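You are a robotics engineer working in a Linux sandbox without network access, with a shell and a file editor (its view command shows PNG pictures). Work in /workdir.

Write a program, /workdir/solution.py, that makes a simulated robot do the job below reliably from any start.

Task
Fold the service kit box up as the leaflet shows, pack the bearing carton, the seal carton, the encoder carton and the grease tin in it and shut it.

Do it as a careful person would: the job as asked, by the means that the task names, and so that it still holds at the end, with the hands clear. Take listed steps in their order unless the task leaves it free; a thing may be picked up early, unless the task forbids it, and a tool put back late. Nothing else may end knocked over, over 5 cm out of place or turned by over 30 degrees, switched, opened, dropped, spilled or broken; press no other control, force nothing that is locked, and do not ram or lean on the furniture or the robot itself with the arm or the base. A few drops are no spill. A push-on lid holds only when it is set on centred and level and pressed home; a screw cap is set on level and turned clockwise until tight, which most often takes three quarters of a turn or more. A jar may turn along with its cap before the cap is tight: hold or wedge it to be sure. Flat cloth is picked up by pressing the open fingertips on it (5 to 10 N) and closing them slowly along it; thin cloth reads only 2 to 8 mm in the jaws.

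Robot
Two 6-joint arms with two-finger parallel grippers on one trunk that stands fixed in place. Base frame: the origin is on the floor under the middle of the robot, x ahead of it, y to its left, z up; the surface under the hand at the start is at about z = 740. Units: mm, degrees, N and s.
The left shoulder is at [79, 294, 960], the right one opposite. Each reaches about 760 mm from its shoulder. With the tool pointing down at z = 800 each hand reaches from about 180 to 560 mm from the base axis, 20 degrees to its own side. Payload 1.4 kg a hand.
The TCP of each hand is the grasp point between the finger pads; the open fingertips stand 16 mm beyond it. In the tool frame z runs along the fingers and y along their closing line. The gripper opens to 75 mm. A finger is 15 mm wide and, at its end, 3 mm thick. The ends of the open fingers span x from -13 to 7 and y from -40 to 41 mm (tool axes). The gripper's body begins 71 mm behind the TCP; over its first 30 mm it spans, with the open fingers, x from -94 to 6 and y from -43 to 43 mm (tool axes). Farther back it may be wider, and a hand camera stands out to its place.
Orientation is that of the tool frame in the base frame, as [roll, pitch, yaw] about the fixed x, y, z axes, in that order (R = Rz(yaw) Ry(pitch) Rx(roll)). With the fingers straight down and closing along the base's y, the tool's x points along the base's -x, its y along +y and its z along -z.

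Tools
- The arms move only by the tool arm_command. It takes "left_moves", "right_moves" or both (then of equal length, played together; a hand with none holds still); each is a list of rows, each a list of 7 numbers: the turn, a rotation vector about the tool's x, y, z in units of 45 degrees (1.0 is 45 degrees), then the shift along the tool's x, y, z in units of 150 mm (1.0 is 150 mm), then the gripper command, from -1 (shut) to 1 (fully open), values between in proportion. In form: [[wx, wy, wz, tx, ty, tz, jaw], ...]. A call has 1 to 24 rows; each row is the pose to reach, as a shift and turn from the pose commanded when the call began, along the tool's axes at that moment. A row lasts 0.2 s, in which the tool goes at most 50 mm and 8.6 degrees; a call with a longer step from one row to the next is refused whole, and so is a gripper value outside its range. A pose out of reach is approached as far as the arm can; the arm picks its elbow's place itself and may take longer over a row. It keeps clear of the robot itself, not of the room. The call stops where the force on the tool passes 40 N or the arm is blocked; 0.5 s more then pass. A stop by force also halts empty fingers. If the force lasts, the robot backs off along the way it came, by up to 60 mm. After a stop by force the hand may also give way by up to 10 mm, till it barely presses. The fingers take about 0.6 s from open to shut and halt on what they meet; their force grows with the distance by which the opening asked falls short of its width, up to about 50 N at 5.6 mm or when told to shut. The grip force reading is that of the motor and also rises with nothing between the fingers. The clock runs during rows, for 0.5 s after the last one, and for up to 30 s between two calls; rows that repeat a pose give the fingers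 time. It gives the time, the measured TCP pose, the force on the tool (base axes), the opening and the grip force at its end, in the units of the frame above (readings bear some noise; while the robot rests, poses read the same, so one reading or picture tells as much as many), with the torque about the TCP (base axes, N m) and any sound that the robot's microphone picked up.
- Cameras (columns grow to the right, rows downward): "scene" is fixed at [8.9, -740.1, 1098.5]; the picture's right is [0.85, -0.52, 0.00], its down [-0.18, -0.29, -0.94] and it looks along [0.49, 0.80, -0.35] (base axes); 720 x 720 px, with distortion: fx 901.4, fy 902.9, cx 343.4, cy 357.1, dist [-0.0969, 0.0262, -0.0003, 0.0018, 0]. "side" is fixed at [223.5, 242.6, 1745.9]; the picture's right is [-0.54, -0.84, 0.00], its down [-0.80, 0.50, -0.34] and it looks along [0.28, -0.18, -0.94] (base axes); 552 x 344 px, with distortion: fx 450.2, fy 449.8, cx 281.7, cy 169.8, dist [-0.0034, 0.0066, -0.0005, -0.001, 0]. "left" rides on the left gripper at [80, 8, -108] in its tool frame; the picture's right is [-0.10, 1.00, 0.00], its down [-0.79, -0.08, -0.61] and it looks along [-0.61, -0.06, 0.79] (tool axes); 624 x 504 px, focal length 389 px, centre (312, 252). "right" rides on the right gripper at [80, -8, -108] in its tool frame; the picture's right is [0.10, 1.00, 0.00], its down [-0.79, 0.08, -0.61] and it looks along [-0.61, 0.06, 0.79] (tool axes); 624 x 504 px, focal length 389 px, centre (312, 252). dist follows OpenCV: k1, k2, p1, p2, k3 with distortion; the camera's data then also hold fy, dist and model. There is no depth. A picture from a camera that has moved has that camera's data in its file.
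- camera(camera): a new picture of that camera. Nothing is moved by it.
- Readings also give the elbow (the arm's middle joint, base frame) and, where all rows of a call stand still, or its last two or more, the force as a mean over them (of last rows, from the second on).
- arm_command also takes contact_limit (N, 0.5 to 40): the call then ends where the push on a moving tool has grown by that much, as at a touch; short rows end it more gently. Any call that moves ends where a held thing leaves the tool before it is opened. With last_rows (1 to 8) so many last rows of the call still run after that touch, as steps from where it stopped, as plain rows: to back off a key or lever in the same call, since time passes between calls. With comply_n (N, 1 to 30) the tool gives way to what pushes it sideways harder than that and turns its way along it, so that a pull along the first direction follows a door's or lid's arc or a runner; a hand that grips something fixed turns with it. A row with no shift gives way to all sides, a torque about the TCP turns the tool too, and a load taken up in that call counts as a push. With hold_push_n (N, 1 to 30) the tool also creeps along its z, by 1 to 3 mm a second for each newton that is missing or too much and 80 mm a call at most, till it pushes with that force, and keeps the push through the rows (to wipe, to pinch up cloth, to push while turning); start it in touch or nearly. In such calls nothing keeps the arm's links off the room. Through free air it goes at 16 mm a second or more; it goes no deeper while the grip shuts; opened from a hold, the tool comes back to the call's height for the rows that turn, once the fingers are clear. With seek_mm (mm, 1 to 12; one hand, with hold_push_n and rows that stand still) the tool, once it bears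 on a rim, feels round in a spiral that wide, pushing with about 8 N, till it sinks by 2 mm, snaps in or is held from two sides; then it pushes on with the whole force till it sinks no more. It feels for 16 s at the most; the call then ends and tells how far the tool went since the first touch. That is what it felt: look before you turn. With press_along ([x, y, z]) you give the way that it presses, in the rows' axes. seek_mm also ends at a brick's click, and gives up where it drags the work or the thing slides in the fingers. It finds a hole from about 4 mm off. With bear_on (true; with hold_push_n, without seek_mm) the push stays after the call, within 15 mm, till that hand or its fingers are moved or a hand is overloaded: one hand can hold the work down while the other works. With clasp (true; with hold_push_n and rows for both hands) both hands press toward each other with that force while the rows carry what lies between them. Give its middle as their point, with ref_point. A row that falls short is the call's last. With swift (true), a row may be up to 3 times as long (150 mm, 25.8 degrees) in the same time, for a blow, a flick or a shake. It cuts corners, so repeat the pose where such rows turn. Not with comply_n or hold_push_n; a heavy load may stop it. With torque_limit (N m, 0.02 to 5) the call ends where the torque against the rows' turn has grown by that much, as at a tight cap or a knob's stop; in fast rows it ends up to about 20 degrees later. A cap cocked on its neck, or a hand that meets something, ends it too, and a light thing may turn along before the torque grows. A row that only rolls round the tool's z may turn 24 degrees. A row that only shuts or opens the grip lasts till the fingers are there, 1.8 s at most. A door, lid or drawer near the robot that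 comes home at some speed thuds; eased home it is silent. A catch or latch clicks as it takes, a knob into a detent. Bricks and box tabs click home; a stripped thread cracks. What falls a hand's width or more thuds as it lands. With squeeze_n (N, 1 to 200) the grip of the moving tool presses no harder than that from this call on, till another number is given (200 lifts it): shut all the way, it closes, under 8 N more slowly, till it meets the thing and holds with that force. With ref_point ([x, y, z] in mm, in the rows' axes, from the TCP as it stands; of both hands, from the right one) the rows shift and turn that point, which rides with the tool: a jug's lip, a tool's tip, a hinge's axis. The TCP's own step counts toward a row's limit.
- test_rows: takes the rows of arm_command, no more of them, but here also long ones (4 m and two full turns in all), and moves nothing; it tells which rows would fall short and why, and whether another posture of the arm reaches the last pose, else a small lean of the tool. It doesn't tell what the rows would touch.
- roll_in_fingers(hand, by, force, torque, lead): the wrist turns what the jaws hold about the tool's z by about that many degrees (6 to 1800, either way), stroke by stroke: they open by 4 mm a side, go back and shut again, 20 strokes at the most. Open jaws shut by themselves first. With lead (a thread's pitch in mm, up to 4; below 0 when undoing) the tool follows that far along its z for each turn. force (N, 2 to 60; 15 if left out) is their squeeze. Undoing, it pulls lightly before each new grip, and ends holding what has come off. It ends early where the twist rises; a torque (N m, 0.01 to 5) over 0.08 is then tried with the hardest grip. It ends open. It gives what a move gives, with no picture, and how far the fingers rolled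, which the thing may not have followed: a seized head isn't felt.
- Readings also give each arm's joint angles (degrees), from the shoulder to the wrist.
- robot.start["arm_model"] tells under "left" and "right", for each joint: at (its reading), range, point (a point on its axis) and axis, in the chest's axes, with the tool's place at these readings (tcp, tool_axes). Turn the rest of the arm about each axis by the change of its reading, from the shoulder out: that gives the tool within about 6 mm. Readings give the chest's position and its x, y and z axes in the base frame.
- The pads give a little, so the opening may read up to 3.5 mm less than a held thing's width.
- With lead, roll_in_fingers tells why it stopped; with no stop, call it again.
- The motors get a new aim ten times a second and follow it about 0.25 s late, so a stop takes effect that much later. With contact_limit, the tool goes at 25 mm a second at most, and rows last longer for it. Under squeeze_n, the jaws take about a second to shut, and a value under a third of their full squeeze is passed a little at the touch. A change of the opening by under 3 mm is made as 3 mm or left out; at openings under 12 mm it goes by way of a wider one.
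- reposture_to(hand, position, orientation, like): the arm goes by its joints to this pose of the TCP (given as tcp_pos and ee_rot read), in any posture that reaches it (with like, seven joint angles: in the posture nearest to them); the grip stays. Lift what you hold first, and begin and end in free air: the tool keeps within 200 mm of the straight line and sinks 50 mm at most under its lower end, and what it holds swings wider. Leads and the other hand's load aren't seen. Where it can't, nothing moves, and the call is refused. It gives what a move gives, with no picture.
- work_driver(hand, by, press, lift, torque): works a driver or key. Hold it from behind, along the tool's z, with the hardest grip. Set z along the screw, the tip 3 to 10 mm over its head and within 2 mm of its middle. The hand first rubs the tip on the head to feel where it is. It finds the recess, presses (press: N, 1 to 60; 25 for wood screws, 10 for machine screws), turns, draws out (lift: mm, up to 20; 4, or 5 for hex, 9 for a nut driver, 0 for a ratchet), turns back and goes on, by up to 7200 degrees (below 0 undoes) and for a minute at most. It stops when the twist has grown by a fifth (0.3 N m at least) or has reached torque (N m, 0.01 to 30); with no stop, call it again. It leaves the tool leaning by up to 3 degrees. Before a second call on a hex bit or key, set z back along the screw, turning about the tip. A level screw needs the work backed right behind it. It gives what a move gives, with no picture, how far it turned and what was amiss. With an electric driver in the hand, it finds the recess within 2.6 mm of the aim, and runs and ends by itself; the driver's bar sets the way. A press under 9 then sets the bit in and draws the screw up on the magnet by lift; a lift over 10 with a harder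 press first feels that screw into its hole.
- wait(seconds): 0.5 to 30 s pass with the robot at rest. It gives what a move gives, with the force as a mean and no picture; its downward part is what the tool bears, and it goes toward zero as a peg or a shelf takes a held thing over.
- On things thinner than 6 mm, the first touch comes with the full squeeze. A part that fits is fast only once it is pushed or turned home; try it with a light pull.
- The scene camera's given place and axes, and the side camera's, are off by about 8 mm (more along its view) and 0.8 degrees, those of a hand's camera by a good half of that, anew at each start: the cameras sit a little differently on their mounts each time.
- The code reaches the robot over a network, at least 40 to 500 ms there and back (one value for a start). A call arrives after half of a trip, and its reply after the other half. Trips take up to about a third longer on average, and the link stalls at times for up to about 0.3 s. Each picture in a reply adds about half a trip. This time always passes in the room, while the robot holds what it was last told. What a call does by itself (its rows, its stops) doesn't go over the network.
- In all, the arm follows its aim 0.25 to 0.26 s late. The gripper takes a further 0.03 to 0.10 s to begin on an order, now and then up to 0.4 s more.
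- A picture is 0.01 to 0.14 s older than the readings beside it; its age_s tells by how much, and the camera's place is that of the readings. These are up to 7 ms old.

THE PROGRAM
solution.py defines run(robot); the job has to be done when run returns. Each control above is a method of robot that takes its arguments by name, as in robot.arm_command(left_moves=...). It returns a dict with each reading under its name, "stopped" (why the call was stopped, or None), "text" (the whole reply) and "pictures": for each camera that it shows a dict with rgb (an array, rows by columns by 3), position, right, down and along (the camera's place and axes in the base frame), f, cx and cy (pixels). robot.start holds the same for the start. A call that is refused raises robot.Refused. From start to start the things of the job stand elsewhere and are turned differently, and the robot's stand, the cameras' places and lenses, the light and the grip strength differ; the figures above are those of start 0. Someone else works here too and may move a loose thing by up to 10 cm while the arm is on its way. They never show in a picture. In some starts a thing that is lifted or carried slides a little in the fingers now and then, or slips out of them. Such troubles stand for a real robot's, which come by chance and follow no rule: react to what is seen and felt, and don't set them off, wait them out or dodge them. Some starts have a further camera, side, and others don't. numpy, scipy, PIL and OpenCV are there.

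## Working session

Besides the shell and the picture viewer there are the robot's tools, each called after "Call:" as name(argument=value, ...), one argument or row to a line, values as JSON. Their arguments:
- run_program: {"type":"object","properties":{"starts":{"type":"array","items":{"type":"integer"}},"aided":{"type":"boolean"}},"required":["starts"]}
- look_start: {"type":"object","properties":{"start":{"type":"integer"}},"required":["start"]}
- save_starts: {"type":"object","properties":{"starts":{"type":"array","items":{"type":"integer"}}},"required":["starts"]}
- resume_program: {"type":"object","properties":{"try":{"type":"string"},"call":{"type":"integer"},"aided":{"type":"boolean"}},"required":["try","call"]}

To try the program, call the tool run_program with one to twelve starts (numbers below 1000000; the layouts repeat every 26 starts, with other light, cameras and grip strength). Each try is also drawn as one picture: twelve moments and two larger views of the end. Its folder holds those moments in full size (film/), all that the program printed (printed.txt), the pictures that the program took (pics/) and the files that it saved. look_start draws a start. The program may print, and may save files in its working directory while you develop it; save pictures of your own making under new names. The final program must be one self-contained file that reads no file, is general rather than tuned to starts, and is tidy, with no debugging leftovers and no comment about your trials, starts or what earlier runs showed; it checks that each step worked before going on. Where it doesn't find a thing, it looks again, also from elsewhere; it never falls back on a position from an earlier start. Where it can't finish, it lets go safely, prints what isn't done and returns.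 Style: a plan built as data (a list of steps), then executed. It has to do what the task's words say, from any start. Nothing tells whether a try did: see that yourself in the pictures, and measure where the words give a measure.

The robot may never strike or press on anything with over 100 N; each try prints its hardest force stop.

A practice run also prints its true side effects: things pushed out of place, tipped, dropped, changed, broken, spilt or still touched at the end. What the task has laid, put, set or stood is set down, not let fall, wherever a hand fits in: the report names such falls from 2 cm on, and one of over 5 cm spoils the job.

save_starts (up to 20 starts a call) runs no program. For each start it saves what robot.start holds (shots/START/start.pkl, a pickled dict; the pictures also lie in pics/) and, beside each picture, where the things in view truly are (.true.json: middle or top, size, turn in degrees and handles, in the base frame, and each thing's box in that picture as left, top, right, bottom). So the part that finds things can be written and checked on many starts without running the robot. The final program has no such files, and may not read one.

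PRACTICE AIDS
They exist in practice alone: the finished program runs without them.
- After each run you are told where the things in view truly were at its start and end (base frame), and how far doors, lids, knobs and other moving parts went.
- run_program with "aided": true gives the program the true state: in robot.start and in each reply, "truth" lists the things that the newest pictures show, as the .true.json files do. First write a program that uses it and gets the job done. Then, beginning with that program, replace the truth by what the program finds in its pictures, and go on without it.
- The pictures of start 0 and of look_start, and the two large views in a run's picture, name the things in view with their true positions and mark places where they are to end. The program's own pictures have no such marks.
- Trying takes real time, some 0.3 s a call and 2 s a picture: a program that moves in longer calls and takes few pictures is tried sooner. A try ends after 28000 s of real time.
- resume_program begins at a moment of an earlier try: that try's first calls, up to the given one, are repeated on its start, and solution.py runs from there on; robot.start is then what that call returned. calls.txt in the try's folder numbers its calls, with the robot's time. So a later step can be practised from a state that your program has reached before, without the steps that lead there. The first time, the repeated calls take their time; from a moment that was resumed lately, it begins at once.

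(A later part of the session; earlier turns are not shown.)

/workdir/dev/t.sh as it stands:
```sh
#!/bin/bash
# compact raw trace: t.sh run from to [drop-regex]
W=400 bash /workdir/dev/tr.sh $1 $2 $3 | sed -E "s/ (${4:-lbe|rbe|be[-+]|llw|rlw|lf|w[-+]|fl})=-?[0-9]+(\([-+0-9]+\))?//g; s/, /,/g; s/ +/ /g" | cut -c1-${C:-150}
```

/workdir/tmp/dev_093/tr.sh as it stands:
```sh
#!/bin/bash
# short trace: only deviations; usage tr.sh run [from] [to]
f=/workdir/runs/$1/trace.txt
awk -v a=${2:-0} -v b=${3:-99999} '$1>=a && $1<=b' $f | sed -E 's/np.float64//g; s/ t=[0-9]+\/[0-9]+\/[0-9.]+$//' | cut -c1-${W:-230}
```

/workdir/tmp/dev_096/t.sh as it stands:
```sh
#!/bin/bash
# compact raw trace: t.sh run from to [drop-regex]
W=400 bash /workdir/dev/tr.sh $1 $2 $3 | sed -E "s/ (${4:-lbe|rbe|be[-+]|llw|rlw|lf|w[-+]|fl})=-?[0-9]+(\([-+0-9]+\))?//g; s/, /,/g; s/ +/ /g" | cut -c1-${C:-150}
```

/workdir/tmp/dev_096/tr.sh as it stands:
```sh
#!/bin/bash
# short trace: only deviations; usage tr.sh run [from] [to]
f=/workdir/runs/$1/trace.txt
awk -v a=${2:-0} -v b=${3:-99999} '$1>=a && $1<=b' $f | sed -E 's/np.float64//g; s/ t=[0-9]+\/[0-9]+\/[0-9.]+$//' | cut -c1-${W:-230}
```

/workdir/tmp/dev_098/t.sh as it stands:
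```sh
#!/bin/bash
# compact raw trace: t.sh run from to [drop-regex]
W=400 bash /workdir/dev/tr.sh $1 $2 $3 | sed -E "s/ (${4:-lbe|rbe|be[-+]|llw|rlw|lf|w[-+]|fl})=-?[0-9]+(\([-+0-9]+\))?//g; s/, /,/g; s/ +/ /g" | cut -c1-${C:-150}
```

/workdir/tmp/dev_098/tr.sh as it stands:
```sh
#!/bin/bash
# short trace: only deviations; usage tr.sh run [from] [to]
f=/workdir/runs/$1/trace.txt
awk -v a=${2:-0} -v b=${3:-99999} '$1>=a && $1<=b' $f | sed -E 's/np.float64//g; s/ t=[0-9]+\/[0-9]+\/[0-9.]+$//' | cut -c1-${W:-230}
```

Call:
run_program(
  starts=[1,6,17,22,3],
  aided=true,
)

```text
start 1: the program ran to its end; ended at 533 s after 341 calls; force stops 1, the hardest at 40 N; side effects: none; picture: runs/104_start1/film.png
truly, at the start (base frame, mm): service kit box middle [367.0, -51.0, 741.0], turned 17.0 degrees; bearing carton middle [413.0, -451.0, 748.0], turned -45.0 degrees; service kit box inside top [367.0, -49.0, 743.0], turned 17.0 degrees; seal carton middle [423.0, -371.0, 748.0], turned 164.0 degrees; encoder carton middle [377.0, 376.0, 749.0], turned -57.0 degrees; grease tin middle [490.0, 183.0, 749.0], turned 72.0 degrees; service kit box left front ear middle [286.0, -188.0, 741.0], turned to -0.0 degrees (shut 90.0, open 0.0); service kit box left side middle [254.0, -85.0, 741.0], turned to 0.0 degrees (shut 90.0, open 0.0); service kit box front wall middle [399.0, -154.0, 741.0], turned to -0.0 degrees (shut 90.0, open 0.0); service kit box wall top middle [408.0, -183.0, 741.0], turned to -0.0 degrees (shut 90.0, open 0.0); service kit box inner wall middle [416.0, -211.0, 741.0], turned to -0.0 degrees (shut 90.0, open 0.0); service kit box lid flap middle [277.0, 245.0, 741.0], turned to 0.0 degrees (shut 90.0, open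 0.0); service kit box left back ear middle [223.0, 18.0, 741.0], turned to 0.0 degrees (shut 90.0, open 0.0); service kit box back wall middle [336.0, 53.0, 741.0], turned to -0.0 degrees (shut 90.0, open 0.0); service kit box right front ear middle [512.0, -119.0, 741.0], turned to -0.0 degrees (shut 90.0, open 0.0); service kit box right side middle [480.0, -16.0, 741.0], turned to 0.0 degrees (shut 90.0, open 0.0)
truly, at the end (base frame, mm): service kit box middle [383.0, -82.0, 741.0], turned 15.0 degrees; bearing carton middle [413.0, -451.0, 748.0], turned -45.0 degrees; service kit box inside top [382.0, -80.0, 743.0], turned 15.0 degrees; seal carton middle [423.0, -371.0, 748.0], turned 164.0 degrees; encoder carton middle [377.0, 376.0, 749.0], turned -57.0 degrees; grease tin middle [490.0, 183.0, 749.0], turned 72.0 degrees; service kit box left side middle [290.0, -106.0, 768.0], turned to 81.2 degrees (shut 90.0, open 0.0); service kit box right side middle [485.0, -54.0, 764.0], turned to 57.1 degrees (shut 90.0, open 0.0); service kit box left front ear middle [315.0, -211.0, 767.0], turned to -5.3 degrees (shut 90.0, open 0.0); service kit box right back ear middle [457.0, 49.0, 764.0], turned to 0.1 degrees (shut 90.0, open 0.0); service kit box back wall middle [355.0, 23.0, 742.0], turned to 0.1 degrees (shut 90.0, open 0.0); service kit box front wall middle [410.0, -186.0, 742.0], turned to 0.0 degrees (shut 90.0, open 0.0); service kit box left back ear middle [260.0, -3.0, 767.0], turned to -5.3 degrees (shut 90.0, open 0.0); service kit box wall top middle [418.0, -215.0, 742.0], turned to -0.0 degrees (shut 90.0, open 0.0); service kit box right front ear middle [512.0, -158.0, 764.0], turned to 0.4 degrees (shut 90.0, open 0.0); service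 kit box inner wall middle [426.0, -244.0, 742.0], turned to -0.0 degrees (shut 90.0, open 0.0)
truly, parts that move: service kit box left front ear turns from 90 (shut) to 0 (open) degrees: -0 at the start, -18.2 to 0.1 on the way, -5.3 at the end; service kit box left side turns from 90 (shut) to 0 (open) degrees: 0 at the start, 0 to 142.9 on the way, 81.2 at the end; service kit box front wall turns from 90 (shut) to 0 (open) degrees: -0 at the start, -0 to 0.6 on the way, 0 at the end; service kit box wall top turns from 90 (shut) to 0 (open) degrees: -0 at the start, -0 to -0 on the way, -0 at the end; service kit box inner wall turns from 90 (shut) to 0 (open) degrees: -0 at the start, -0 to -0 on the way, -0 at the end; service kit box lid flap turns from 90 (shut) to 0 (open) degrees: 0 at the start, 0 to 0 on the way, 0 at the end; service kit box left back ear turns from 90 (shut) to 0 (open) degrees: 0 at the start, -18.1 to 0 on the way, -5.3 at the end; service kit box back wall turns from 90 (shut) to 0 (open) degrees: -0 at the start, -1 to 0.2 on the way, 0.1 at the end

start 6: the program ran to its end; ended at 464 s after 298 calls; force stops 0; side effects: none; picture: runs/104_start6/film.png
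truly, at the start (base frame, mm): service kit box middle [410.0, -35.0, 741.0], turned -154.0 degrees; bearing carton middle [491.0, -432.0, 748.0], turned -66.0 degrees; service kit box inside top [411.0, -36.0, 743.0], turned -154.0 degrees; seal carton middle [299.0, -423.0, 748.0], turned 83.0 degrees; encoder carton middle [438.0, 250.0, 749.0], turned -35.0 degrees; grease tin middle [317.0, 313.0, 749.0], turned -168.0 degrees; service kit box inner wall middle [338.0, 117.0, 741.0], turned to -0.0 degrees (shut 90.0, open 0.0); service kit box wall top middle [351.0, 90.0, 741.0], turned to -0.0 degrees (shut 90.0, open 0.0); service kit box front wall middle [364.0, 63.0, 741.0], turned to -0.0 degrees (shut 90.0, open 0.0); service kit box right front ear middle [258.0, 11.0, 741.0], turned to -0.0 degrees (shut 90.0, open 0.0); service kit box left front ear middle [470.0, 113.0, 741.0], turned to -0.0 degrees (shut 90.0, open 0.0); service kit box right back ear middle [351.0, -183.0, 741.0], turned to 0.0 degrees (shut 90.0, open 0.0); service kit box right side middle [304.0, -86.0, 741.0], turned to 0.0 degrees (shut 90.0, open 0.0); service kit box right lid wing middle [406.0, -275.0, 741.0], turned to 0.0 degrees (shut 90.0, open 0.0); service kit box left side middle [517.0, 17.0, 741.0], turned to 0.0 degrees (shut 90.0, open 0.0); service kit box back wall middle [457.0, -132.0, 741.0], turned to -0.0 degrees (shut 90.0, open 0.0)
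truly, at the end (base frame, mm): service kit box middle [418.0, -30.0, 742.0], turned -153.0 degrees; bearing carton middle [491.0, -432.0, 748.0], turned -66.0 degrees; service kit box inside top [418.0, -32.0, 743.0], turned -153.0 degrees; seal carton middle [299.0, -423.0, 748.0], turned 83.0 degrees; encoder carton middle [438.0, 250.0, 749.0], turned -35.0 degrees; grease tin middle [317.0, 313.0, 749.0], turned -168.0 degrees; service kit box right side middle [332.0, -74.0, 768.0], turned to 79.6 degrees (shut 90.0, open 0.0); service kit box front wall middle [369.0, 66.0, 742.0], turned to 0.1 degrees (shut 90.0, open 0.0); service kit box wall top middle [356.0, 93.0, 742.0], turned to 0.5 degrees (shut 90.0, open 0.0); service kit box inner wall middle [343.0, 119.0, 742.0], turned to -0.0 degrees (shut 90.0, open 0.0); service kit box right front ear middle [283.0, 22.0, 767.0], turned to -1.3 degrees (shut 90.0, open 0.0); service kit box left front ear middle [461.0, 111.0, 766.0], turned to 0.0 degrees (shut 90.0, open 0.0); service kit box right back ear middle [379.0, -170.0, 768.0], turned to -1.3 degrees (shut 90.0, open 0.0); service kit box back wall middle [466.0, -127.0, 742.0], turned to -0.1 degrees (shut 90.0, open 0.0); service kit box left side middle [509.0, 15.0, 766.0], turned to 66.6 degrees (shut 90.0, open 0.0); service kit box left back ear middle [557.0, -81.0, 766.0], turned to 0.1 degrees (shut 90.0, open 0.0)
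truly, parts that move: service kit box inner wall turns from 90 (shut) to 0 (open) degrees: -0 at the start, -0 to -0 on the way, -0 at the end; service kit box wall top turns from 90 (shut) to 0 (open) degrees: -0 at the start, -0 to 0.5 on the way, 0.5 at the end; service kit box front wall turns from 90 (shut) to 0 (open) degrees: -0 at the start, -0.1 to 0.5 on the way, 0.1 at the end; service kit box right front ear turns from 90 (shut) to 0 (open) degrees: -0 at the start, -1.9 to -0 on the way, -1.3 at the end; service kit box left front ear turns from 90 (shut) to 0 (open) degrees: -0 at the start, -0 to -0 on the way, 0 at the end; service kit box right back ear turns from 90 (shut) to 0 (open) degrees: 0 at the start, -1.8 to 0 on the way, -1.3 at the end; service kit box right side turns from 90 (shut) to 0 (open) degrees: 0 at the start, 0 to 135.8 on the way, 79.6 at the end; service kit box right lid wing turns from 90 (shut) to 0 (open) degrees: 0 at the start, 0 to 0.1 on the way, 0.1 at the end

start 17: the program ran to its end; ended at 550 s after 342 calls; force stops 1, the hardest at 40 N; side effects: none; picture: runs/104_start17/film.png
truly, at the start (base frame, mm): service kit box middle [391.0, -77.0, 741.0], turned 0.0 degrees; bearing carton middle [302.0, -438.0, 748.0], turned 109.0 degrees; service kit box inside top [391.0, -75.0, 743.0], turned 0.0 degrees; seal carton middle [438.0, -441.0, 748.0], turned -105.0 degrees; encoder carton middle [551.0, 367.0, 749.0], turned 67.0 degrees; grease tin middle [265.0, 311.0, 749.0], turned 45.0 degrees; service kit box left back ear middle [273.0, 31.0, 741.0], turned to 0.0 degrees (shut 90.0, open 0.0); service kit box left lid wing middle [284.0, 138.0, 741.0], turned to 0.0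 degrees (shut 90.0, open 0.0); service kit box back wall middle [391.0, 31.0, 741.0], turned to -0.0 degrees (shut 90.0, open 0.0); service kit box left side middle [272.0, -76.0, 741.0], turned to 0.0 degrees (shut 90.0, open 0.0); service kit box lid middle [391.0, 134.0, 741.0], turned to 0.0 degrees (shut 90.0, open 0.0); service kit box left front ear middle [272.0, -184.0, 741.0], turned to -0.0 degrees (shut 90.0, open 0.0); service kit box front wall middle [390.0, -185.0, 741.0], turned to -0.0 degrees (shut 90.0, open 0.0); service kit box wall top middle [390.0, -215.0, 741.0], turned to -0.0 degrees (shut 90.0, open 0.0); service kit box inner wall middle [390.0, -244.0, 741.0], turned to -0.0 degrees (shut 90.0, open 0.0); service kit box lid flap middle [391.0, 233.0, 741.0], turned to 0.0 degrees (shut 90.0, open 0.0)
truly, at the end (base frame, mm): service kit box middle [386.0, -42.0, 741.0], turned 15.0 degrees; bearing carton middle [302.0, -438.0, 748.0], turned 109.0 degrees; service kit box inside top [386.0, -41.0, 743.0], turned 15.0 degrees; seal carton middle [438.0, -441.0, 748.0], turned -105.0 degrees; encoder carton middle [551.0, 367.0, 749.0], turned 67.0 degrees; grease tin middle [265.0, 311.0, 749.0], turned 45.0 degrees; service kit box left side middle [293.0, -68.0, 768.0], turned to 79.6 degrees (shut 90.0, open 0.0); service kit box right side middle [482.0, -16.0, 767.0], turned to 72.3 degrees (shut 90.0, open 0.0); service kit box left front ear middle [322.0, -172.0, 768.0], turned to -0.0 degrees (shut 90.0, open 0.0); service kit box right back ear middle [454.0, 88.0, 767.0], turned to 0.0 degrees (shut 90.0, open 0.0); service kit box back wall middle [357.0, 62.0, 742.0], turned to 0.1 degrees (shut 90.0, open 0.0); service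 kit box front wall middle [415.0, -147.0, 742.0], turned to 0.0 degrees (shut 90.0, open 0.0); service kit box left back ear middle [264.0, 36.0, 767.0], turned to -1.0 degrees (shut 90.0, open 0.0); service kit box wall top middle [423.0, -176.0, 742.0], turned to 0.0 degrees (shut 90.0, open 0.0); service kit box right front ear middle [511.0, -120.0, 767.0], turned to -0.0 degrees (shut 90.0, open 0.0); service kit box inner wall middle [430.0, -204.0, 742.0], turned to 0.0 degrees (shut 90.0, open 0.0)
truly, parts that move: service kit box left back ear turns from 90 (shut) to 0 (open) degrees: 0 at the start, -3.7 to 0.1 on the way, -1 at the end; service kit box left lid wing turns from 90 (shut) to 0 (open) degrees: 0 at the start, 0 to 0.1 on the way, 0.1 at the end; service kit box back wall turns from 90 (shut) to 0 (open) degrees: -0 at the start, -0.5 to 0.1 on the way, 0.1 at the end; service kit box left side turns from 90 (shut) to 0 (open) degrees: 0 at the start, 0 to 135.9 on the way, 79.6 at the end; service kit box lid turns from 90 (shut) to 0 (open) degrees: 0 at the start, -0.1 to 0.2 on the way, -0.1 at the end; service kit box left front ear turns from 90 (shut) to 0 (open) degrees: -0 at the start, -3.7 to 1.2 on the way, -0 at the end; service kit box front wall turns from 90 (shut) to 0 (open) degrees: -0 at the start, -0.1 to 0.6 on the way, 0 at the end; service kit box wall top turns from 90 (shut) to 0 (open) degrees: -0 at the start, -0 to 0.1 on the way, 0 at the end

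start 22: the program ran to its end; ended at 434 s after 306 calls; force stops 0; side effects: none; picture: runs/104_start22/film.png
truly, at the start (base frame, mm): service kit box middle [358.0, -40.0, 741.0], turned 14.0 degrees; bearing carton middle [476.0, -356.0, 748.0], turned -117.0 degrees; service kit box inside top [358.0, -38.0, 743.0], turned 14.0 degrees; seal carton middle [366.0, -389.0, 748.0], turned -89.0 degrees; encoder carton middle [249.0, 346.0, 749.0], turned 137.0 degrees; grease tin middle [395.0, 337.0, 749.0], turned 50.0 degrees; service kit box back wall middle [333.0, 65.0, 741.0], turned to -0.0 degrees (shut 90.0, open 0.0); service kit box wall top middle [390.0, -174.0, 741.0], turned to -0.0 degrees (shut 90.0, open 0.0); service kit box inner wall middle [397.0, -203.0, 741.0], turned to -0.0 degrees (shut 90.0, open 0.0); service kit box front wall middle [383.0, -145.0, 741.0], turned to -0.0 degrees (shut 90.0, open 0.0); service kit box lid middle [309.0, 166.0, 741.0], turned to 0.0 degrees (shut 90.0, open 0.0); service kit box left front ear middle [269.0, -172.0, 741.0], turned to -0.0 degrees (shut 90.0, open 0.0); service kit box right back ear middle [448.0, 92.0, 741.0], turned to 0.0 degrees (shut 90.0, open 0.0); service kit box left back ear middle [218.0, 37.0, 741.0], turned to 0.0 degrees (shut 90.0, open 0.0); service kit box right lid wing middle [412.0, 194.0, 741.0], turned to 0.0 degrees (shut 90.0, open 0.0); service kit box left lid wing middle [204.0, 144.0, 741.0], turned to 0.0 degrees (shut 90.0, open 0.0)
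truly, at the end (base frame, mm): service kit box middle [390.0, -46.0, 741.0], turned -29.0 degrees; bearing carton middle [476.0, -356.0, 748.0], turned -117.0 degrees; service kit box inside top [390.0, -44.0, 743.0], turned -29.0 degrees; seal carton middle [366.0, -389.0, 748.0], turned -89.0 degrees; encoder carton middle [249.0, 346.0, 749.0], turned 137.0 degrees; grease tin middle [395.0, 337.0, 749.0], turned 50.0 degrees; service kit box right side middle [473.0, -93.0, 768.0], turned to 80.7 degrees (shut 90.0, open 0.0); service kit box left side middle [302.0, 4.0, 767.0], turned to 69.8 degrees (shut 90.0, open 0.0); service kit box right front ear middle [421.0, -187.0, 768.0], turned to -1.2 degrees (shut 90.0, open 0.0); service kit box left back ear middle [355.0, 97.0, 766.0], turned to 0.4 degrees (shut 90.0, open 0.0); service kit box back wall middle [443.0, 49.0, 742.0], turned to 0.1 degrees (shut 90.0, open 0.0); service kit box front wall middle [336.0, -140.0, 742.0], turned to 0.1 degrees (shut 90.0, open 0.0); service kit box wall top middle [322.0, -166.0, 742.0], turned to -0.1 degrees (shut 90.0, open 0.0); service kit box right back ear middle [531.0, -3.0, 767.0], turned to -12.3 degrees (shut 90.0, open 0.0); service kit box left front ear middle [249.0, -90.0, 766.0], turned to 0.1 degrees (shut 90.0, open 0.0); service kit box inner wall middle [307.0, -191.0, 742.0], turned to -0.0 degrees (shut 90.0, open 0.0)
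truly, parts that move: service kit box back wall turns from 90 (shut) to 0 (open) degrees: -0 at the start, -0 to 0.5 on the way, 0.1 at the end; service kit box wall top turns from 90 (shut) to 0 (open) degrees: -0 at the start, -0.1 to -0 on the way, -0.1 at the end; service kit box inner wall turns from 90 (shut) to 0 (open) degrees: -0 at the start, -0 to -0 on the way, -0 at the end; service kit box front wall turns from 90 (shut) to 0 (open) degrees: -0 at the start, -0 to 0.6 on the way, 0.1 at the end; service kit box lid turns from 90 (shut) to 0 (open) degrees: 0 at the start, -0.3 to 0 on the way, -0.1 at the end; service kit box left front ear turns from 90 (shut) to 0 (open) degrees: -0 at the start, -0 to 0.3 on the way, 0.1 at the end; service kit box right back ear turns from 90 (shut) to 0 (open) degrees: 0 at the start, -30.7 to 0.1 on the way, -12.3 at the end; service kit box left back ear turns from 90 (shut) to 0 (open) degrees: 0 at the start, 0 to 0.6 on the way, 0.4 at the end

start 3: the program ran to its end; ended at 279 s after 197 calls; force stops 0; side effects: none; picture: runs/104_start3/film.png
truly, at the start (base frame, mm): service kit box middle [396.0, -126.0, 741.0], turned -21.0 degrees; bearing carton middle [249.0, -349.0, 748.0], turned 89.0 degrees; service kit box inside top [397.0, -125.0, 743.0], turned -21.0 degrees; seal carton middle [406.0, -490.0, 748.0], turned 38.0 degrees; encoder carton middle [607.0, 362.0, 749.0], turned 141.0 degrees; grease tin middle [323.0, 404.0, 749.0], turned -61.0 degrees; service kit box front wall middle [357.0, -227.0, 741.0], turned to -0.0 degrees (shut 90.0, open 0.0); service kit box wall top middle [346.0, -255.0, 741.0], turned to -0.0 degrees (shut 90.0, open 0.0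); service kit box inner wall middle [335.0, -282.0, 741.0], turned to -0.0 degrees (shut 90.0, open 0.0); service kit box right front ear middle [467.0, -270.0, 741.0], turned to -0.0 degrees (shut 90.0, open 0.0); service kit box left front ear middle [247.0, -183.0, 741.0], turned to -0.0 degrees (shut 90.0, open 0.0); service kit box left back ear middle [325.0, 17.0, 741.0], turned to 0.0 degrees (shut 90.0, open 0.0); service kit box right side middle [506.0, -169.0, 741.0], turned to 0.0 degrees (shut 90.0, open 0.0); service kit box left side middle [286.0, -83.0, 741.0], turned to 0.0 degrees (shut 90.0, open 0.0); service kit box left lid wing middle [374.0, 113.0, 741.0], turned to 0.0 degrees (shut 90.0, open 0.0); service kit box back wall middle [436.0, -26.0, 741.0], turned to -0.0 degrees (shut 90.0, open 0.0)
truly, at the end (base frame, mm): service kit box middle [365.0, -110.0, 742.0], turned -22.0 degrees; bearing carton middle [249.0, -349.0, 748.0], turned 89.0 degrees; service kit box inside top [366.0, -109.0, 743.0], turned -22.0 degrees; seal carton middle [406.0, -490.0, 748.0], turned 38.0 degrees; encoder carton middle [607.0, 362.0, 749.0], turned 141.0 degrees; grease tin middle [323.0, 404.0, 749.0], turned -61.0 degrees; service kit box right front ear middle [435.0, -254.0, 747.0], turned to 0.1 degrees (shut 90.0, open 0.0); service kit box right side middle [474.0, -154.0, 747.0], turned to 12.8 degrees (shut 90.0, open 0.0); service kit box front wall middle [325.0, -211.0, 742.0], turned to 0.2 degrees (shut 90.0, open 0.0); service kit box wall top middle [314.0, -239.0, 742.0], turned to -0.0 degrees (shut 90.0, open 0.0); service kit box right back ear middle [514.0, -54.0, 747.0], turned to 0.1 degrees (shut 90.0, open 0.0); service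 kit box inner wall middle [304.0, -266.0, 742.0], turned to -0.0 degrees (shut 90.0, open 0.0); service kit box back wall middle [405.0, -10.0, 742.0], turned to -0.0 degrees (shut 90.0, open 0.0); service kit box left front ear middle [228.0, -172.0, 764.0], turned to -0.0 degrees (shut 90.0, open 0.0); service kit box left side middle [267.0, -72.0, 764.0], turned to 59.2 degrees (shut 90.0, open 0.0); service kit box right lid wing middle [544.0, 50.0, 742.0], turned to 0.1 degrees (shut 90.0, open 0.0)
truly, parts that move: service kit box front wall turns from 90 (shut) to 0 (open) degrees: -0 at the start, -0 to 0.3 on the way, 0.2 at the end; service kit box wall top turns from 90 (shut) to 0 (open) degrees: -0 at the start, -0 to -0 on the way, -0 at the end; service kit box inner wall turns from 90 (shut) to 0 (open) degrees: -0 at the start, -0 to -0 on the way, -0 at the end; service kit box right front ear turns from 90 (shut) to 0 (open) degrees: -0 at the start, -0 to 0.1 on the way, 0.1 at the end; service kit box left front ear turns from 90 (shut) to 0 (open) degrees: -0 at the start, -0 to -0 on the way, -0 at the end; service kit box left back ear turns from 90 (shut) to 0 (open) degrees: 0 at the start, 0 to 0.1 on the way, 0.1 at the end; service kit box right side turns from 90 (shut) to 0 (open) degrees: 0 at the start, 0 to 40.4 on the way, 12.8 at the end; service kit box left side turns from 90 (shut) to 0 (open) degrees: 0 at the start, 0 to 120.3 on the way, 59.2 at the end
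```

```bash
cd /workdir; for s in 1 6 17 22 3; do echo "-- $s"; bash dev/br.sh 104_start$s | cut -c1-260; done
```

```text
-- 1
16 pinch side-  (R,(-55,1,-10),1.6) -> 7(-4) @359,-59,15  t=65
32 pinch side-  (R,(-55,1,-10),2.5) -> 18 @356,-61,15  t=86
49 pinch side-  (R,(-55,1,-25),2.9) -> 31 @357,-61,16  t=107
66 pinch side-  (R,(-55,1,-10),2.8) -> 38 @359,-61,16  t=127
82 fold side-  (L,(0,1,15),0.9) -> 69 {100 awkward pinch side+ 2.2 to [ 330. -120.] 0.0} @338,-121,2  t=175
113 pinch side+  (R,(-55,1,0),0.9) -> 7 @343,-120,2  t=203
130 pinch side+  (R,(-55,1,0),0.9) -> 8 @342,-118,2  t=223
146 pinch side+  (R,(-55,1,0),0.9) -> 19 @338,-117,2  t=243
162 pinch side+  (R,(-55,1,0),0.9) -> 30 @335,-115,2  t=264
178 fold side+  (R,(-28,1,0),0.9) -> {192 ! stopped in row 1 (right hand): the force on the tool passed its limit at 40 N (the readin} 57 {196 awkward press side- 20.0 to [380. -80.] 15.0} @378,-81,15  t=322
209 press side-  (R,(0,1,-25),1.2),(L,((45.0),40),0.9) -> 81/0/0 @377,-82,15  t=352
231 press side-  (R,(-28,-1,42),1.4),(L,((45.0),40),0.7) -> 81/0/0 @377,-82,15  t=387
253 press side-  (R,(-28,-1,42),1.4),(L,((45.0),40),0.7) -> 81/0/0 @377,-82,15  t=424
275 press side-  (R,(-28,-1,42),1.4),(L,((45.0),40),0.7) -> 81/0/0 @377,-82,15  t=458
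297 press side-  (R,(-28,-1,42),1.4),(L,((45.0),40),0.7) -> 81/0/0 @378,-82,15  t=493
319 press side-  (R,(-28,-1,42),1.4),(L,((45.0),40),0.7) -> 81/0/0 {341 LEFT ['press side-', 'press side+', 'twist front ear-', 'twist front ear+', 'twist back ear} @378,-82,15 s-=81 t=528
-- 6
16 pinch side+  (L,(-55,1,0),0.7) -> 7 @395,-36,206  t=70
34 pinch side+  (L,(-55,1,0),0.8) -> 14 @396,-36,206  t=92
50 pinch side+  (L,(-55,1,0),0.7) -> 25 @399,-36,205  t=113
66 pinch side+  (L,(-55,1,0),0.7) -> 35 @400,-35,205  t=135
83 fold side+  (L,(-55,1,15),0.4) -> 69 @401,-30,205  t=158
101 pinch side-  (L,(-55,-1,15),1.8) -> 12 @405,-29,205  t=183
118 pinch side-  (L,(-55,-1,15),1.9) -> 25 @405,-29,205  t=208
134 pinch side-  (L,(-55,-1,15),1.9) -> 36 @403,-29,205  t=231
151 fold side-  (L,(-55,-1,15),1.3) -> 67 @401,-32,205  t=253
169 press side+  (R,(0,-1,30),2.0),(L,((-0.0),-110),0.6) -> 75/0/0 @404,-33,206  t=282
190 press side+  (R,(0,-1,30),2.0),(L,((-0.0),-110),0.6) -> 77/0/0 @403,-32,206  t=315
211 press side+  (R,(0,-1,30),2.0),(L,((-0.0),-110),0.6) -> 78/0/0 @404,-32,206  t=352
233 press side+  (R,(0,-1,30),2.0),(L,((-0.0),-110),0.6) -> 79/0/0 @405,-32,206  t=388
254 press side+  (R,(0,-1,30),2.0),(L,((-0.0),-110),0.6) -> 79/0/0 @405,-31,206  t=424
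276 press side+  (R,(0,-1,30),2.0),(L,((-0.0),-110),0.6) -> 80/0/0 {298 LEFT ['press side+', 'press side-', 'twist front ear+', 'twist front ear-', 'twist back ear} @406,-31,207 s+=80 t=459
-- 17
16 pinch side-  (R,(0,-1,15),1.4) -> 13 @380,-72,-0  t=68
33 pinch side-  (R,(-55,-1,0),1.6) -> 24 @382,-71,0  t=90
49 pinch side-  (R,(-55,-1,0),1.6) -> 34 @385,-69,1  t=112
65 fold side-  (R,(-28,-1,30),0.7) -> 65 {83 awkward pinch side+ 3.2 to [330. -80.] -15.0} @337,-78,-14  t=160
95 pinch side+  (R,(-55,1,0),0.8) -> 7 @339,-78,-14  t=183
112 pinch side+  (R,(-55,1,0),0.8) -> {124 ! stopped in row 2 (right hand): the force on the tool passed its limit at 40 N (the readin} 8 @337,-76,-14  t=202
127 pinch side+  (R,(-55,1,0),0.8) -> 18 @333,-73,-15  t=224
144 pinch side+  (R,(-55,1,0),0.7) -> 28 @328,-69,-16  t=245
161 pinch side+  (R,(-55,1,0),0.7) -> 44 @324,-67,-16  t=266
178 fold side+  (R,(-55,1,0),0.6) -> 72 {196 awkward press side- 20.0 to [380. -40.] 15.0} @377,-37,15  t=326
210 press side-  (R,(28,-1,42),1.6),(L,((0.0),110),0.6) -> 73/0/0 @376,-38,15  t=357
232 press side-  (R,(-28,-1,42),1.4),(L,((45.0),40),1.0) -> 76/0/0 @376,-38,15  t=398
254 press side-  (R,(-28,-1,42),1.4),(L,((45.0),40),1.0) -> 78/0/0 @377,-38,15  t=434
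276 press side-  (R,(-28,-1,42),1.4),(L,((45.0),40),1.0) -> 79/0/0 @378,-38,15  t=471
298 press side-  (R,(-28,-1,42),1.4),(L,((45.0),40),1.0) -> 79/0/0 @378,-38,16  t=508
320 press side-  (R,(-28,-1,42),1.4),(L,((45.0),40),1.0) -> 80/0/0 {342 LEFT ['press side-', 'press side+', 'twist front ear-', 'twist front ear+', 'twist back ear} @378,-38,16 s-=80 t=545
-- 22
16 pinch side+  (L,(55,-1,0),1.4) -> 9 @351,-43,14  t=66
34 pinch side+  (L,(55,-1,0),1.5) -> 22 @350,-43,14  t=89
51 pinch side+  (L,(55,-1,0),1.4) -> 35 @345,-44,14  t=111
67 fold side+  (L,(55,-1,0),1.0) -> 68 {85 awkward pinch side- 5.4 to [380. -40.] -30.0} @375,-47,-29  t=165
100 pinch side-  (R,(-28,-1,0),0.6) -> 8 @372,-45,-29  t=187
116 pinch side-  (R,(0,-1,0),0.7) -> 17 @376,-46,-29  t=207
132 pinch side-  (R,(-28,-1,0),0.6) -> 26 @380,-47,-29  t=227
148 pinch side-  (R,(-28,-1,0),0.6) -> 38 @384,-49,-28  t=248
164 fold side-  (R,(-28,-1,15),0.3) -> 70 @385,-50,-28  t=270
181 press side+  (R,(-28,1,42),1.8),(L,((-45.0),40),0.7) -> 76/0/0 @386,-49,-28  t=302
204 press side+  (R,(-28,1,42),1.8),(L,((-45.0),40),0.7) -> 79/0/0 @385,-50,-29  t=326
224 press side+  (R,(-28,1,42),1.8),(L,((-45.0),40),0.7) -> 79/0/0 @384,-49,-29  t=351
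244 press side+  (R,(-28,1,42),1.8),(L,((-45.0),40),0.7) -> 80/0/0 @383,-49,-29  t=377
265 press side+  (R,(-28,1,42),1.8),(L,((-45.0),40),0.7) -> 80/0/0 @383,-49,-29  t=404
286 press side+  (R,(-28,1,42),1.8),(L,((-45.0),40),0.7) -> 81/0/0 {306 LEFT ['press side+', 'press side-', 'twist front ear-', 'twist front ear+', 'twist back ear} @382,-49,-29 s+=81 t=428
-- 3
16 pinch side-  (R,(55,-1,15),0.5) -> 3 @391,-128,-21  t=67
33 pinch side-  (R,(28,-1,0),0.5) -> 5 @381,-125,-21  t=89
49 pinch side-  (R,(55,-1,0),0.6) -> 16 @379,-124,-21  t=110
65 pinch side-  (R,(55,-1,0),0.6) -> 26 @379,-125,-21  t=131
81 pinch side-  (R,(55,-1,0),0.6) -> 60 @379,-125,-20  t=152
98 pinch side+  (R,(-55,1,0),0.7) -> 6 @382,-125,-20  t=174
115 pinch side+  (R,(-55,1,0),0.7) -> 7 @380,-124,-20  t=194
131 pinch side+  (R,(-55,1,0),0.7) -> 5 @379,-123,-20  t=216
148 pinch side+  (R,(-55,1,0),0.7) -> 7 @376,-119,-21  t=236
164 pinch side+  (R,(-55,1,0),0.7) -> 7 @372,-117,-21  t=256
180 pinch side+  (R,(-55,1,0),0.6) -> 13(+5) {197 LEFT ['pinch side+', 'fold side+', 'press side-', 'press side+', 'twist front ear-', 'twist} @368,-113,-22 s+=13(+5) t=278
```

```bash
cd /workdir; C=150 bash dev/t.sh 104_start3 98 150; echo; C=150 bash dev/t.sh 104_start17 232 254;  C=150 bash dev/t.sh 104_start6 190 211; C=150 bash dev/t.sh 104_start1 231 253; C=150 bash dev/t.sh 104_start22 204 224
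```

```text
98 look r s- [[2,1,0]] [(69,0),(299,1)] box 379,-125,-20 d(2,-1,-0.4) s-=60 
98 CHECKPOINT 98
98 CHECKPOINT 98
98 == pinch side+ [('right',(-55,1,0),0.7)]
100 look r [[-3,-3,0]] [(128,0)] box 382,-123,-21 d(5,1,-0.5) s-=60 
107 touch out (51,-4) in (-16,-2) ph-2 w67 S5 [3,0,11] 41mm 6° | [0,1,0] ls=60 @377,-124,-20
109 roll out (51,-6) in (-15,-3) ph-2 w67 S15 [1,0,19] 56mm 6° | [1,0,0] ls=60 @377,-124,-20
110 roll out (50,7) in (-14,-3) ph9 w64 S13 [0,-2,19] 59mm 7° | [1,0,-1] rs=16 ls=60 @377,-124,-20
111 roll out (36,15) in (-9,-3) ph22 w49 S0 [2,-1,18] 66mm 11° | [1,1,0] rs=6 ls=60 @377,-123,-20
112 roll out (10,10) in (-8,-3) ph36 w22 S0 [1,-1,15] 71mm 13° | [1,-1,1] rs=6 ls=60 @378,-124,-20
115 look r s+ [[-1,1,0]] [(112,0),(223,3)] box 382,-125,-20 d(4,-1,-0.3) s-=60 s+=6 
115 == pinch side+ [('right',(-55,1,0),0.7)]
117 look r [[0,0,0]] [(123,0)] box 382,-125,-20 d(4,-1,-0.5) s-=60 s+=6 
123 touch out (51,-5) in (-18,-2) ph-3 w69 S6 [4,0,11] 40mm 6° | [1,0,0] rs=6 ls=60 @378,-124,-20
125 roll out (51,-7) in (-17,-4) ph-3 w68 S15 [3,0,19] 55mm 6° | [1,-1,0] rs=6 ls=60 @378,-124,-20
126 roll out (48,7) in (-15,-3) ph9 w64 S6 [5,0,19] 57mm 7° | [0,-1,0] rs=21 ls=60 @378,-123,-20
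127 roll out (38,14) in (-9,-4) ph21 w50 S0 [-1,-1,18] 66mm 11° | [1,0,0] rs=7 ls=60 @375,-121,-20
128 roll out (11,10) in (-8,-3) ph35 w23 S0 [1,0,16] 71mm 13° | [0,0,1] rs=7 ls=60 @376,-122,-20
131 look r s+ [[2,0,0]] [(112,0),(221,1)] box 380,-124,-20 d(4,-2,-0.4) s-=60 s+=7 
131 == pinch side+ [('right',(-55,1,0),0.7)]
133 look r [[0,0,0]] [(124,0)] box 380,-123,-21 d(4,-1,-0.5) s-=60 s+=7 
140 touch out (51,-5) in (-17,-2) ph-3 w68 S9 [5,0,10] 40mm 6° | [0,0,0] rs=7 ls=60 @377,-122,-20
142 roll out (51,-7) in (-17,-4) ph-3 w68 S14 [4,0,19] 54mm 6° | [0,0,0] rs=7 ls=60 @377,-122,-20
143 roll out (48,7) in (-11,-3) ph10 w59 S8 [-1,-3,18] 57mm 8° | [0,0,0] rs=21 ls=60 @376,-121,-20
144 roll out (37,13) in (-4,-3) ph22 w44 S0 [2,0,16] 67mm 11° | [1,0,1] rs=4 ls=60 @373,-119,-20
145 roll out (9,4) in (-2,-4) ph35 w14 S0 [4,-3,11] 70mm 13° | [0,0,-1] rs=5 ls=60 @375,-120,-20
148 look r s+ [[1,0,0]] [(112,0),(223,0)] box 379,-123,-20 d(4,-3,-0.5) s-=60 s+=5 
148 == pinch side+ [('right',(-55,1,0),0.7)]
150 look r [[1,-1,0]] [(123,0)] box 378,-121,-20 d(3,-1,-0.5) s-=60 s+=5 

232 == press side- [('right',(-28,-1,42),1.4),('left','((45.0),40)',1.0)]
235 look l [[-2,-2,2]] [(70,0)] box 378,-37,15 d(-6,5,-0.1) s-=73 s+=72 
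238 look r [[3,1,0]] [(164,3)] box 375,-38,15 d(-9,4,0.2) s-=73 s+=72 
242 83 out (10,40) in (10,40) ph-7 w0 S12 [-3,-2,0] 9mm 1° | [-4,4,14] ls=82 rs=72 @384,-42,15
243 95 out (-3,41) in (-3,41) ph-7 w0 S12 [-3,-1,0] 15mm 3° | [1,1,15] ls=94 rs=72 @384,-42,15
244 107 out (-11,41) in (-11,41) ph-8 w0 S11 [-3,0,2] 18mm 4° | [-2,4,15] ls=105 rs=72 @384,-42,15
245 119 out (-19,39) in (-19,39) ph-8 w0 S12 [-6,0,2] 19mm 4° | [4,0,14] ls=115 rs=72 @384,-42,15
246 136 out (-27,28) in (-27,28) ph-8 w0 S12 [-2,-1,3] 11mm 3° | [2,3,14] ls=132 rs=72 @384,-42,15
247 146 out (-15,12) in (-15,12) ph-5 w0 S11 [-5,-2,5] 21mm 5° | [4,1,14] ls=135 lfe=-3 rs=72 @384,-42,15
248 154 out (-2,3) in (-2,3) ph-1 w0 S12 [-3,0,4] 19mm 5° | [-2,5,16] ls=109 rs=72 @384,-42,15
249 154 out (-1,2) in (-1,2) ph-1 w0 S11 [-1,1,-1] 17mm 4° | [0,2,14] ls=108 rs=72 @384,-42,15
250 154 out (-1,5) in (-1,5) ph-1 w0 S11 [-1,0,-1] 16mm 3° | [-1,3,15] ls=106 rs=72 @384,-42,15
253 look r s-,fe-,be- [[-2,1,0]] [(71,0),(186,0)] box 376,-38,15 d(-8,4,0.2) s-=76 s+=72 
254 == press side- [('right',(-28,-1,42),1.4),('left','((45.0),40)',1.0)]
190 == press side+ [('right',(0,-1,30),2.0),('left','((-0.0),-110)',0.6)]
193 look l [[-3,-2,1]] [(167,2)] box 402,-36,205 d(-13,-4,-0.6) s-=67 s+=75 
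196 look r [[2,1,0]] [(112,9)] box 403,-34,206 d(-12,-2,-0.5) s-=67 s+=75 
199 85 out (11,39) in (11,39) ph-7 w0 S36 [1,2,0] 8mm 1° | [2,-1,15] rs=82 ls=67 @415,-32,-154
200 97 out (-2,41) in (-2,41) ph-7 w0 S36 [-3,-2,0] 14mm 3° | [0,1,12] rs=96 ls=67 @415,-32,-154
201 109 out (-11,41) in (-11,41) ph-7 w0 S36 [-6,-4,1] 18mm 4° | [3,1,14] rs=108 ls=67 @415,-32,-154
202 121 out (-19,38) in (-19,38) ph-7 w0 S36 [-6,-2,-2] 19mm 4° | [3,0,13] rs=118 ls=67 @415,-32,-154
203 136 out (-25,29) in (-25,29) ph-7 w0 S36 [-2,-2,4] 12mm 2° | [2,0,14] rs=132 ls=67 @415,-32,-154
204 146 out (-9,10) in (-9,10) ph-2 w0 S36 [-8,-4,7] 21mm 5° | [2,0,13] rs=134 ls=67 @415,-32,-154
205 154 out (1,3) in (1,3) ph1 w0 S36 [-8,-1,4] 17mm 4° | [-1,0,14] rs=108 ls=67 @415,-32,-154
206 154 out (1,3) in (1,3) ph1 w0 S36 [-2,-1,2] 16mm 4° | [1,1,14] rs=108 ls=67 @415,-32,-154
207 154 out (1,5) in (1,5) ph1 w0 S36 [-3,-1,0] 17mm 3° | [1,1,13] rs=108 ls=67 @415,-32,-154
210 look r s+,fe+,be+ [[1,1,0]] [(99,0),(337,2)] box 403,-32,206 d(-12,-0,-0.1) s-=67 s+=77 
211 == press side+ [('right',(0,-1,30),2.0),('left','((-0.0),-110)',0.6)]
231 == press side- [('right',(-28,-1,42),1.4),('left','((45.0),40)',0.7)]
234 look l [[-2,-3,0]] [(115,0)] box 378,-79,15 d(-3,3,-0.3) s-=81 s+=57 
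237 look r [[1,1,-1]] [(122,2)] box 377,-81,15 d(-4,1,-0.4) s-=81 s+=57 
241 91 out (3,40) in (3,40) ph-4 w0 S33 [-2,1,1] 13mm 4° | [0,-2,17] lfe=-5 ls=92 rs=57 @381,-82,15
242 103 out (-6,39) in (-6,39) ph-4 w0 S32 [-4,0,1] 21mm 5° | [0,1,16] lfe=-5 ls=102 rs=57 @381,-82,15
243 115 out (-14,38) in (-14,38) ph-4 w0 S32 [-5,0,1] 26mm 6° | [3,-2,17] lfe=-5 ls=113 rs=57 @381,-82,15
244 127 out (-22,34) in (-22,34) ph-4 w0 S32 [-3,0,3] 26mm 7° | [2,-1,17] lfe=-5 ls=125 rs=57 @381,-82,15
245 136 out (-27,30) in (-27,30) ph-4 w0 S32 [-4,0,2] 21mm 6° | [0,2,19] lfe=-5 ls=133 rs=57 @381,-82,15
246 146 out (-20,18) in (-20,18) ph-1 w0 S33 [1,-1,6] 27mm 8° | [2,0,17] lfe=-10 ls=139 rs=57 @381,-82,15
247 158 out (-3,7) in (-3,7) ph3 w0 S32 [-4,0,6] 23mm 7° | [-2,1,18] lfe=-5 ls=124 rs=57 @381,-82,15
248 158 out (-0,7) in (-0,7) ph4 w0 S32 [1,1,1] 23mm 6° | [-1,0,17] lfe=-5 ls=113 rs=57 @381,-82,15
249 158 out (-1,10) in (-1,10) ph3 w0 S32 [-2,0,-1] 23mm 6° | [-1,0,17] lfe=-5 ls=112 rs=57 @381,-82,15
252 look r s-,fe-,be- [[0,1,0]] [(94,0),(172,1)] box 377,-82,15 d(-5,-0,-0.2) s-=81 s+=57 
253 == press side- [('right',(-28,-1,42),1.4),('left','((45.0),40)',0.7)]
204 == press side+ [('right',(-28,1,42),1.8),('left','((-45.0),40)',0.7)]
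206 look l [[3,1,0]] [(68,0)] box 382,-49,-29 d(-9,-2,0.5) s-=70 s+=76 
209 look r [[-3,0,0]] [(100,0)] box 385,-50,-29 d(-6,-3,0.1) s-=70 s+=76 
212 87 out (5,33) in (5,33) ph-7 w0 S30 [4,-1,1] 5mm 1° | [1,-2,14] ls=70 rs=88 @391,-47,-29
213 99 out (-6,35) in (-6,35) ph-8 w0 S31 [7,0,-3] 13mm 2° | [-1,1,13] ls=70 rs=101 @391,-47,-29
214 111 out (-16,35) in (-16,35) ph-9 w0 S31 [5,0,-2] 18mm 4° | [-3,2,14] ls=70 rs=115 @391,-47,-29
215 123 out (-24,33) in (-24,33) ph-9 w0 S30 [4,-1,0] 22mm 5° | [-8,3,13] ls=70 rs=126 @391,-47,-29
216 136 out (-27,30) in (-27,30) ph-9 w0 S31 [4,-1,5] 26mm 5° | [3,-2,13] ls=70 rs=131 @391,-47,-29
217 146 out (-29,24) in (-29,24) ph-7 w0 S30 [6,-4,10] 66mm 13° | [-3,1,13] ls=70 rs=134 @391,-47,-29
218 154 out (-22,17) in (-22,17) ph-3 w0 S30 [3,-1,7] 69mm 14° | [-10,4,15] ls=70 rs=134 @391,-46,-29
219 154 out (-22,17) in (-22,17) ph-3 w0 S30 [4,-1,6] 67mm 14° | [-4,3,13] ls=70 rs=134 @391,-46,-29
220 154 out (-22,17) in (-22,17) ph-3 w0 S31 [4,-1,4] 64mm 13° | [-5,2,15] ls=70 rs=134 @391,-46,-29
223 look r s+,fe+,be+ [[0,-1,0]] [(100,2),(281,2)] box 385,-50,-29 d(-6,-4,0.3) s-=70 s+=79 
224 == press side+ [('right',(-28,1,42),1.8),('left','((-45.0),40)',0.7)]
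```

```bash
cd /workdir; for r in runs/09[1-6]_* runs/104_*; do r=$(basename $r); bash dev/br.sh $r 2>/dev/null | grep -E "^[0-9]+ pinch (side|wing|flap)" | sed -E 's/\{[^}]*\}//g; s/ t=[0-9]+//' | sed "s/^/$r /" | cut -c1-110; done | grep -v ^104; C=150 bash dev/t.sh 094_start1 120 150
```

```text
092_start16 16 pinch wing-  (L,(205,1,15),0.5) -> 16(-4) 26(-3) 38 @449,-93,15 
092_start16 456 pinch wing+  (L,(250,-1,0),0.5) -> 16(-6) 33 @355,-89,17 
092_start16 543 pinch flap  (L,(-30,-1,0),0.4) -> 18 34 @356,-89,0 
093_start1 16 pinch side-  (R,(-55,1,-10),1.7) ->  12 25 37 @361,-53,16 
093_start1 109 pinch side+  (R,(-55,1,0),1.0) -> 8 17 22 34 @329,-113,1 
093_start16 16 pinch side-  (L,(55,1,15),1.6) -> 0 18 29 33 @438,-98,16 
093_start16 117 pinch side+  (R,(-55,1,0),0.7) -> 7 20 31 @382,-78,-30 
093_start17 16 pinch side-  (R,(0,-1,15),1.7) -> 15 23 31 @376,-72,-0 
093_start17 119 pinch side+  (R,(-55,1,0),0.9) -> 5 16 25 35 @330,-74,-15 
093_start6 16 pinch side+  (L,(-55,1,0),0.8) -> 4 14 22  23 28 @402,-36,205 
093_start6 83 pinch side+  (L,(-55,1,0),0.8) -> 30 30 @409,-35,204 
093_start6 175 pinch side-  (L,(-55,-1,0),0.8) ->   0   0(+26)  0 0 0 @337,-10,214 
093_start6 243 pinch side-  (L,(-55,-1,0),0.6) -> 0 0   0   0(+23)  7 @318,-26,219 
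093_start6 310 pinch side-  (L,(-55,-1,0),0.5) -> 22 32 @316,-31,220 
094_start1 19 pinch side-  (R,(-55,1,-10),1.6) -> 7 19 29 38 @357,-58,17 
094_start1 120 pinch side+  (L,(55,-1,15),2.0) -> 16 28 38  @332,-120,1 
094_start16 19 pinch side-  (L,(55,1,15),1.4) -> 15 26 39 @444,-96,16 
094_start16 120 pinch side+  (R,(-55,1,0),0.7) -> 0 1(+3) 1 2 8 @367,-83,-13 
094_start16 195 pinch side+  (R,(-55,1,0),0.8) -> 20 34(+3) @357,-76,-15 
094_start17 19 pinch side-  (R,(0,-1,15),1.5) -> 15 27 39 @378,-73,-0 
094_start17 136 pinch side+  (R,(-55,1,0),0.8) ->  10 19 27 38(+7)  @326,-68,-16 s+=38(+7)
094_start22 19 pinch side+  (L,(55,-1,0),1.4) -> 16 26 34 @342,-45,14 
094_start22 137 pinch side-  (R,(55,-1,15),0.8) -> 15 25 35 @371,-83,-14 
094_start3 19 pinch side-  (R,(55,-1,15),0.5) -> 5 20 29 63 @387,-128,-21 
094_start3 121 pinch side+  (R,(-55,1,0),0.9) -> 6 6 7 18 29(+3) @387,-125,-21 
094_start6 19 pinch side+  (L,(-55,1,0),0.7) -> 8 18 28 64 @395,-36,206 
094_start6 110 pinch side-  (L,(-55,-1,15),1.7) -> 15 27 51 @398,-31,205 
120 look l s- [[0,-1,0]] [(96,0),(308,0)] box 357,-57,17 d(-3,-0,0.2) s-=77 
120 CHECKPOINT 120
120 == pinch side+ [('left',(55,-1,15),2.0)]
122 look l [[-1,-1,-1]] [(147,0)] box 358,-56,17 d(-2,1,0.1) s-=77 
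129 touch out (49,-0) in (-15,2) ph-2 w64 S6 [6,0,12] 57mm 8° | [-1,0,0] ls=77 @361,-57,17
131 roll out (50,-2) in (-13,0) ph-2 w63 S12 [-1,0,23] 88mm 11° | [0,0,0] ls=77 @361,-57,17
132 roll out (48,10) in (-14,-0) ph10 w62 S15 [1,0,24] 89mm 12° | [0,0,-1] ls=77 rs=15 @361,-57,17
133 roll out (43,22) in (-4,1) ph24 w51 S8 [1,2,19] 100mm 15° | [0,1,0] ls=77 rs=28 @361,-57,17
134 roll out (35,33) in (-2,2) ph41 w48 S12 [-1,3,20] 101mm 16° | [0,-1,-1] ls=77 rs=44 @361,-57,17
137 look l s+ [[0,1,-1]] [(115,0),(295,1)] box 359,-57,17 d(-2,0,0.3) s-=77 s+=16 
144 touch out (51,-1) in (-18,1) ph-2 w69 S5 [3,1,14] 58mm 8° | [0,1,1] ls=77 rs=16 @362,-56,17
146 roll out (50,-3) in (-14,-1) ph-2 w64 S12 [0,0,23] 88mm 11° | [0,0,0] ls=77 rs=16 @363,-56,17
147 roll out (48,10) in (-12,-0) ph9 w61 S11 [0,0,23] 89mm 12° | [0,0,0] ls=77 rs=31 @363,-56,17
148 roll out (43,19) in (-4,0) ph22 w51 S8 [1,0,22] 99mm 15° | [-1,0,0] ls=77 rs=43 @362,-56,17
149 roll out (34,32) in (-2,1) ph41 w47 S11 [4,2,17] 102mm 17° | [-1,-1,-1] ls=77 rs=60 @362,-56,17
```

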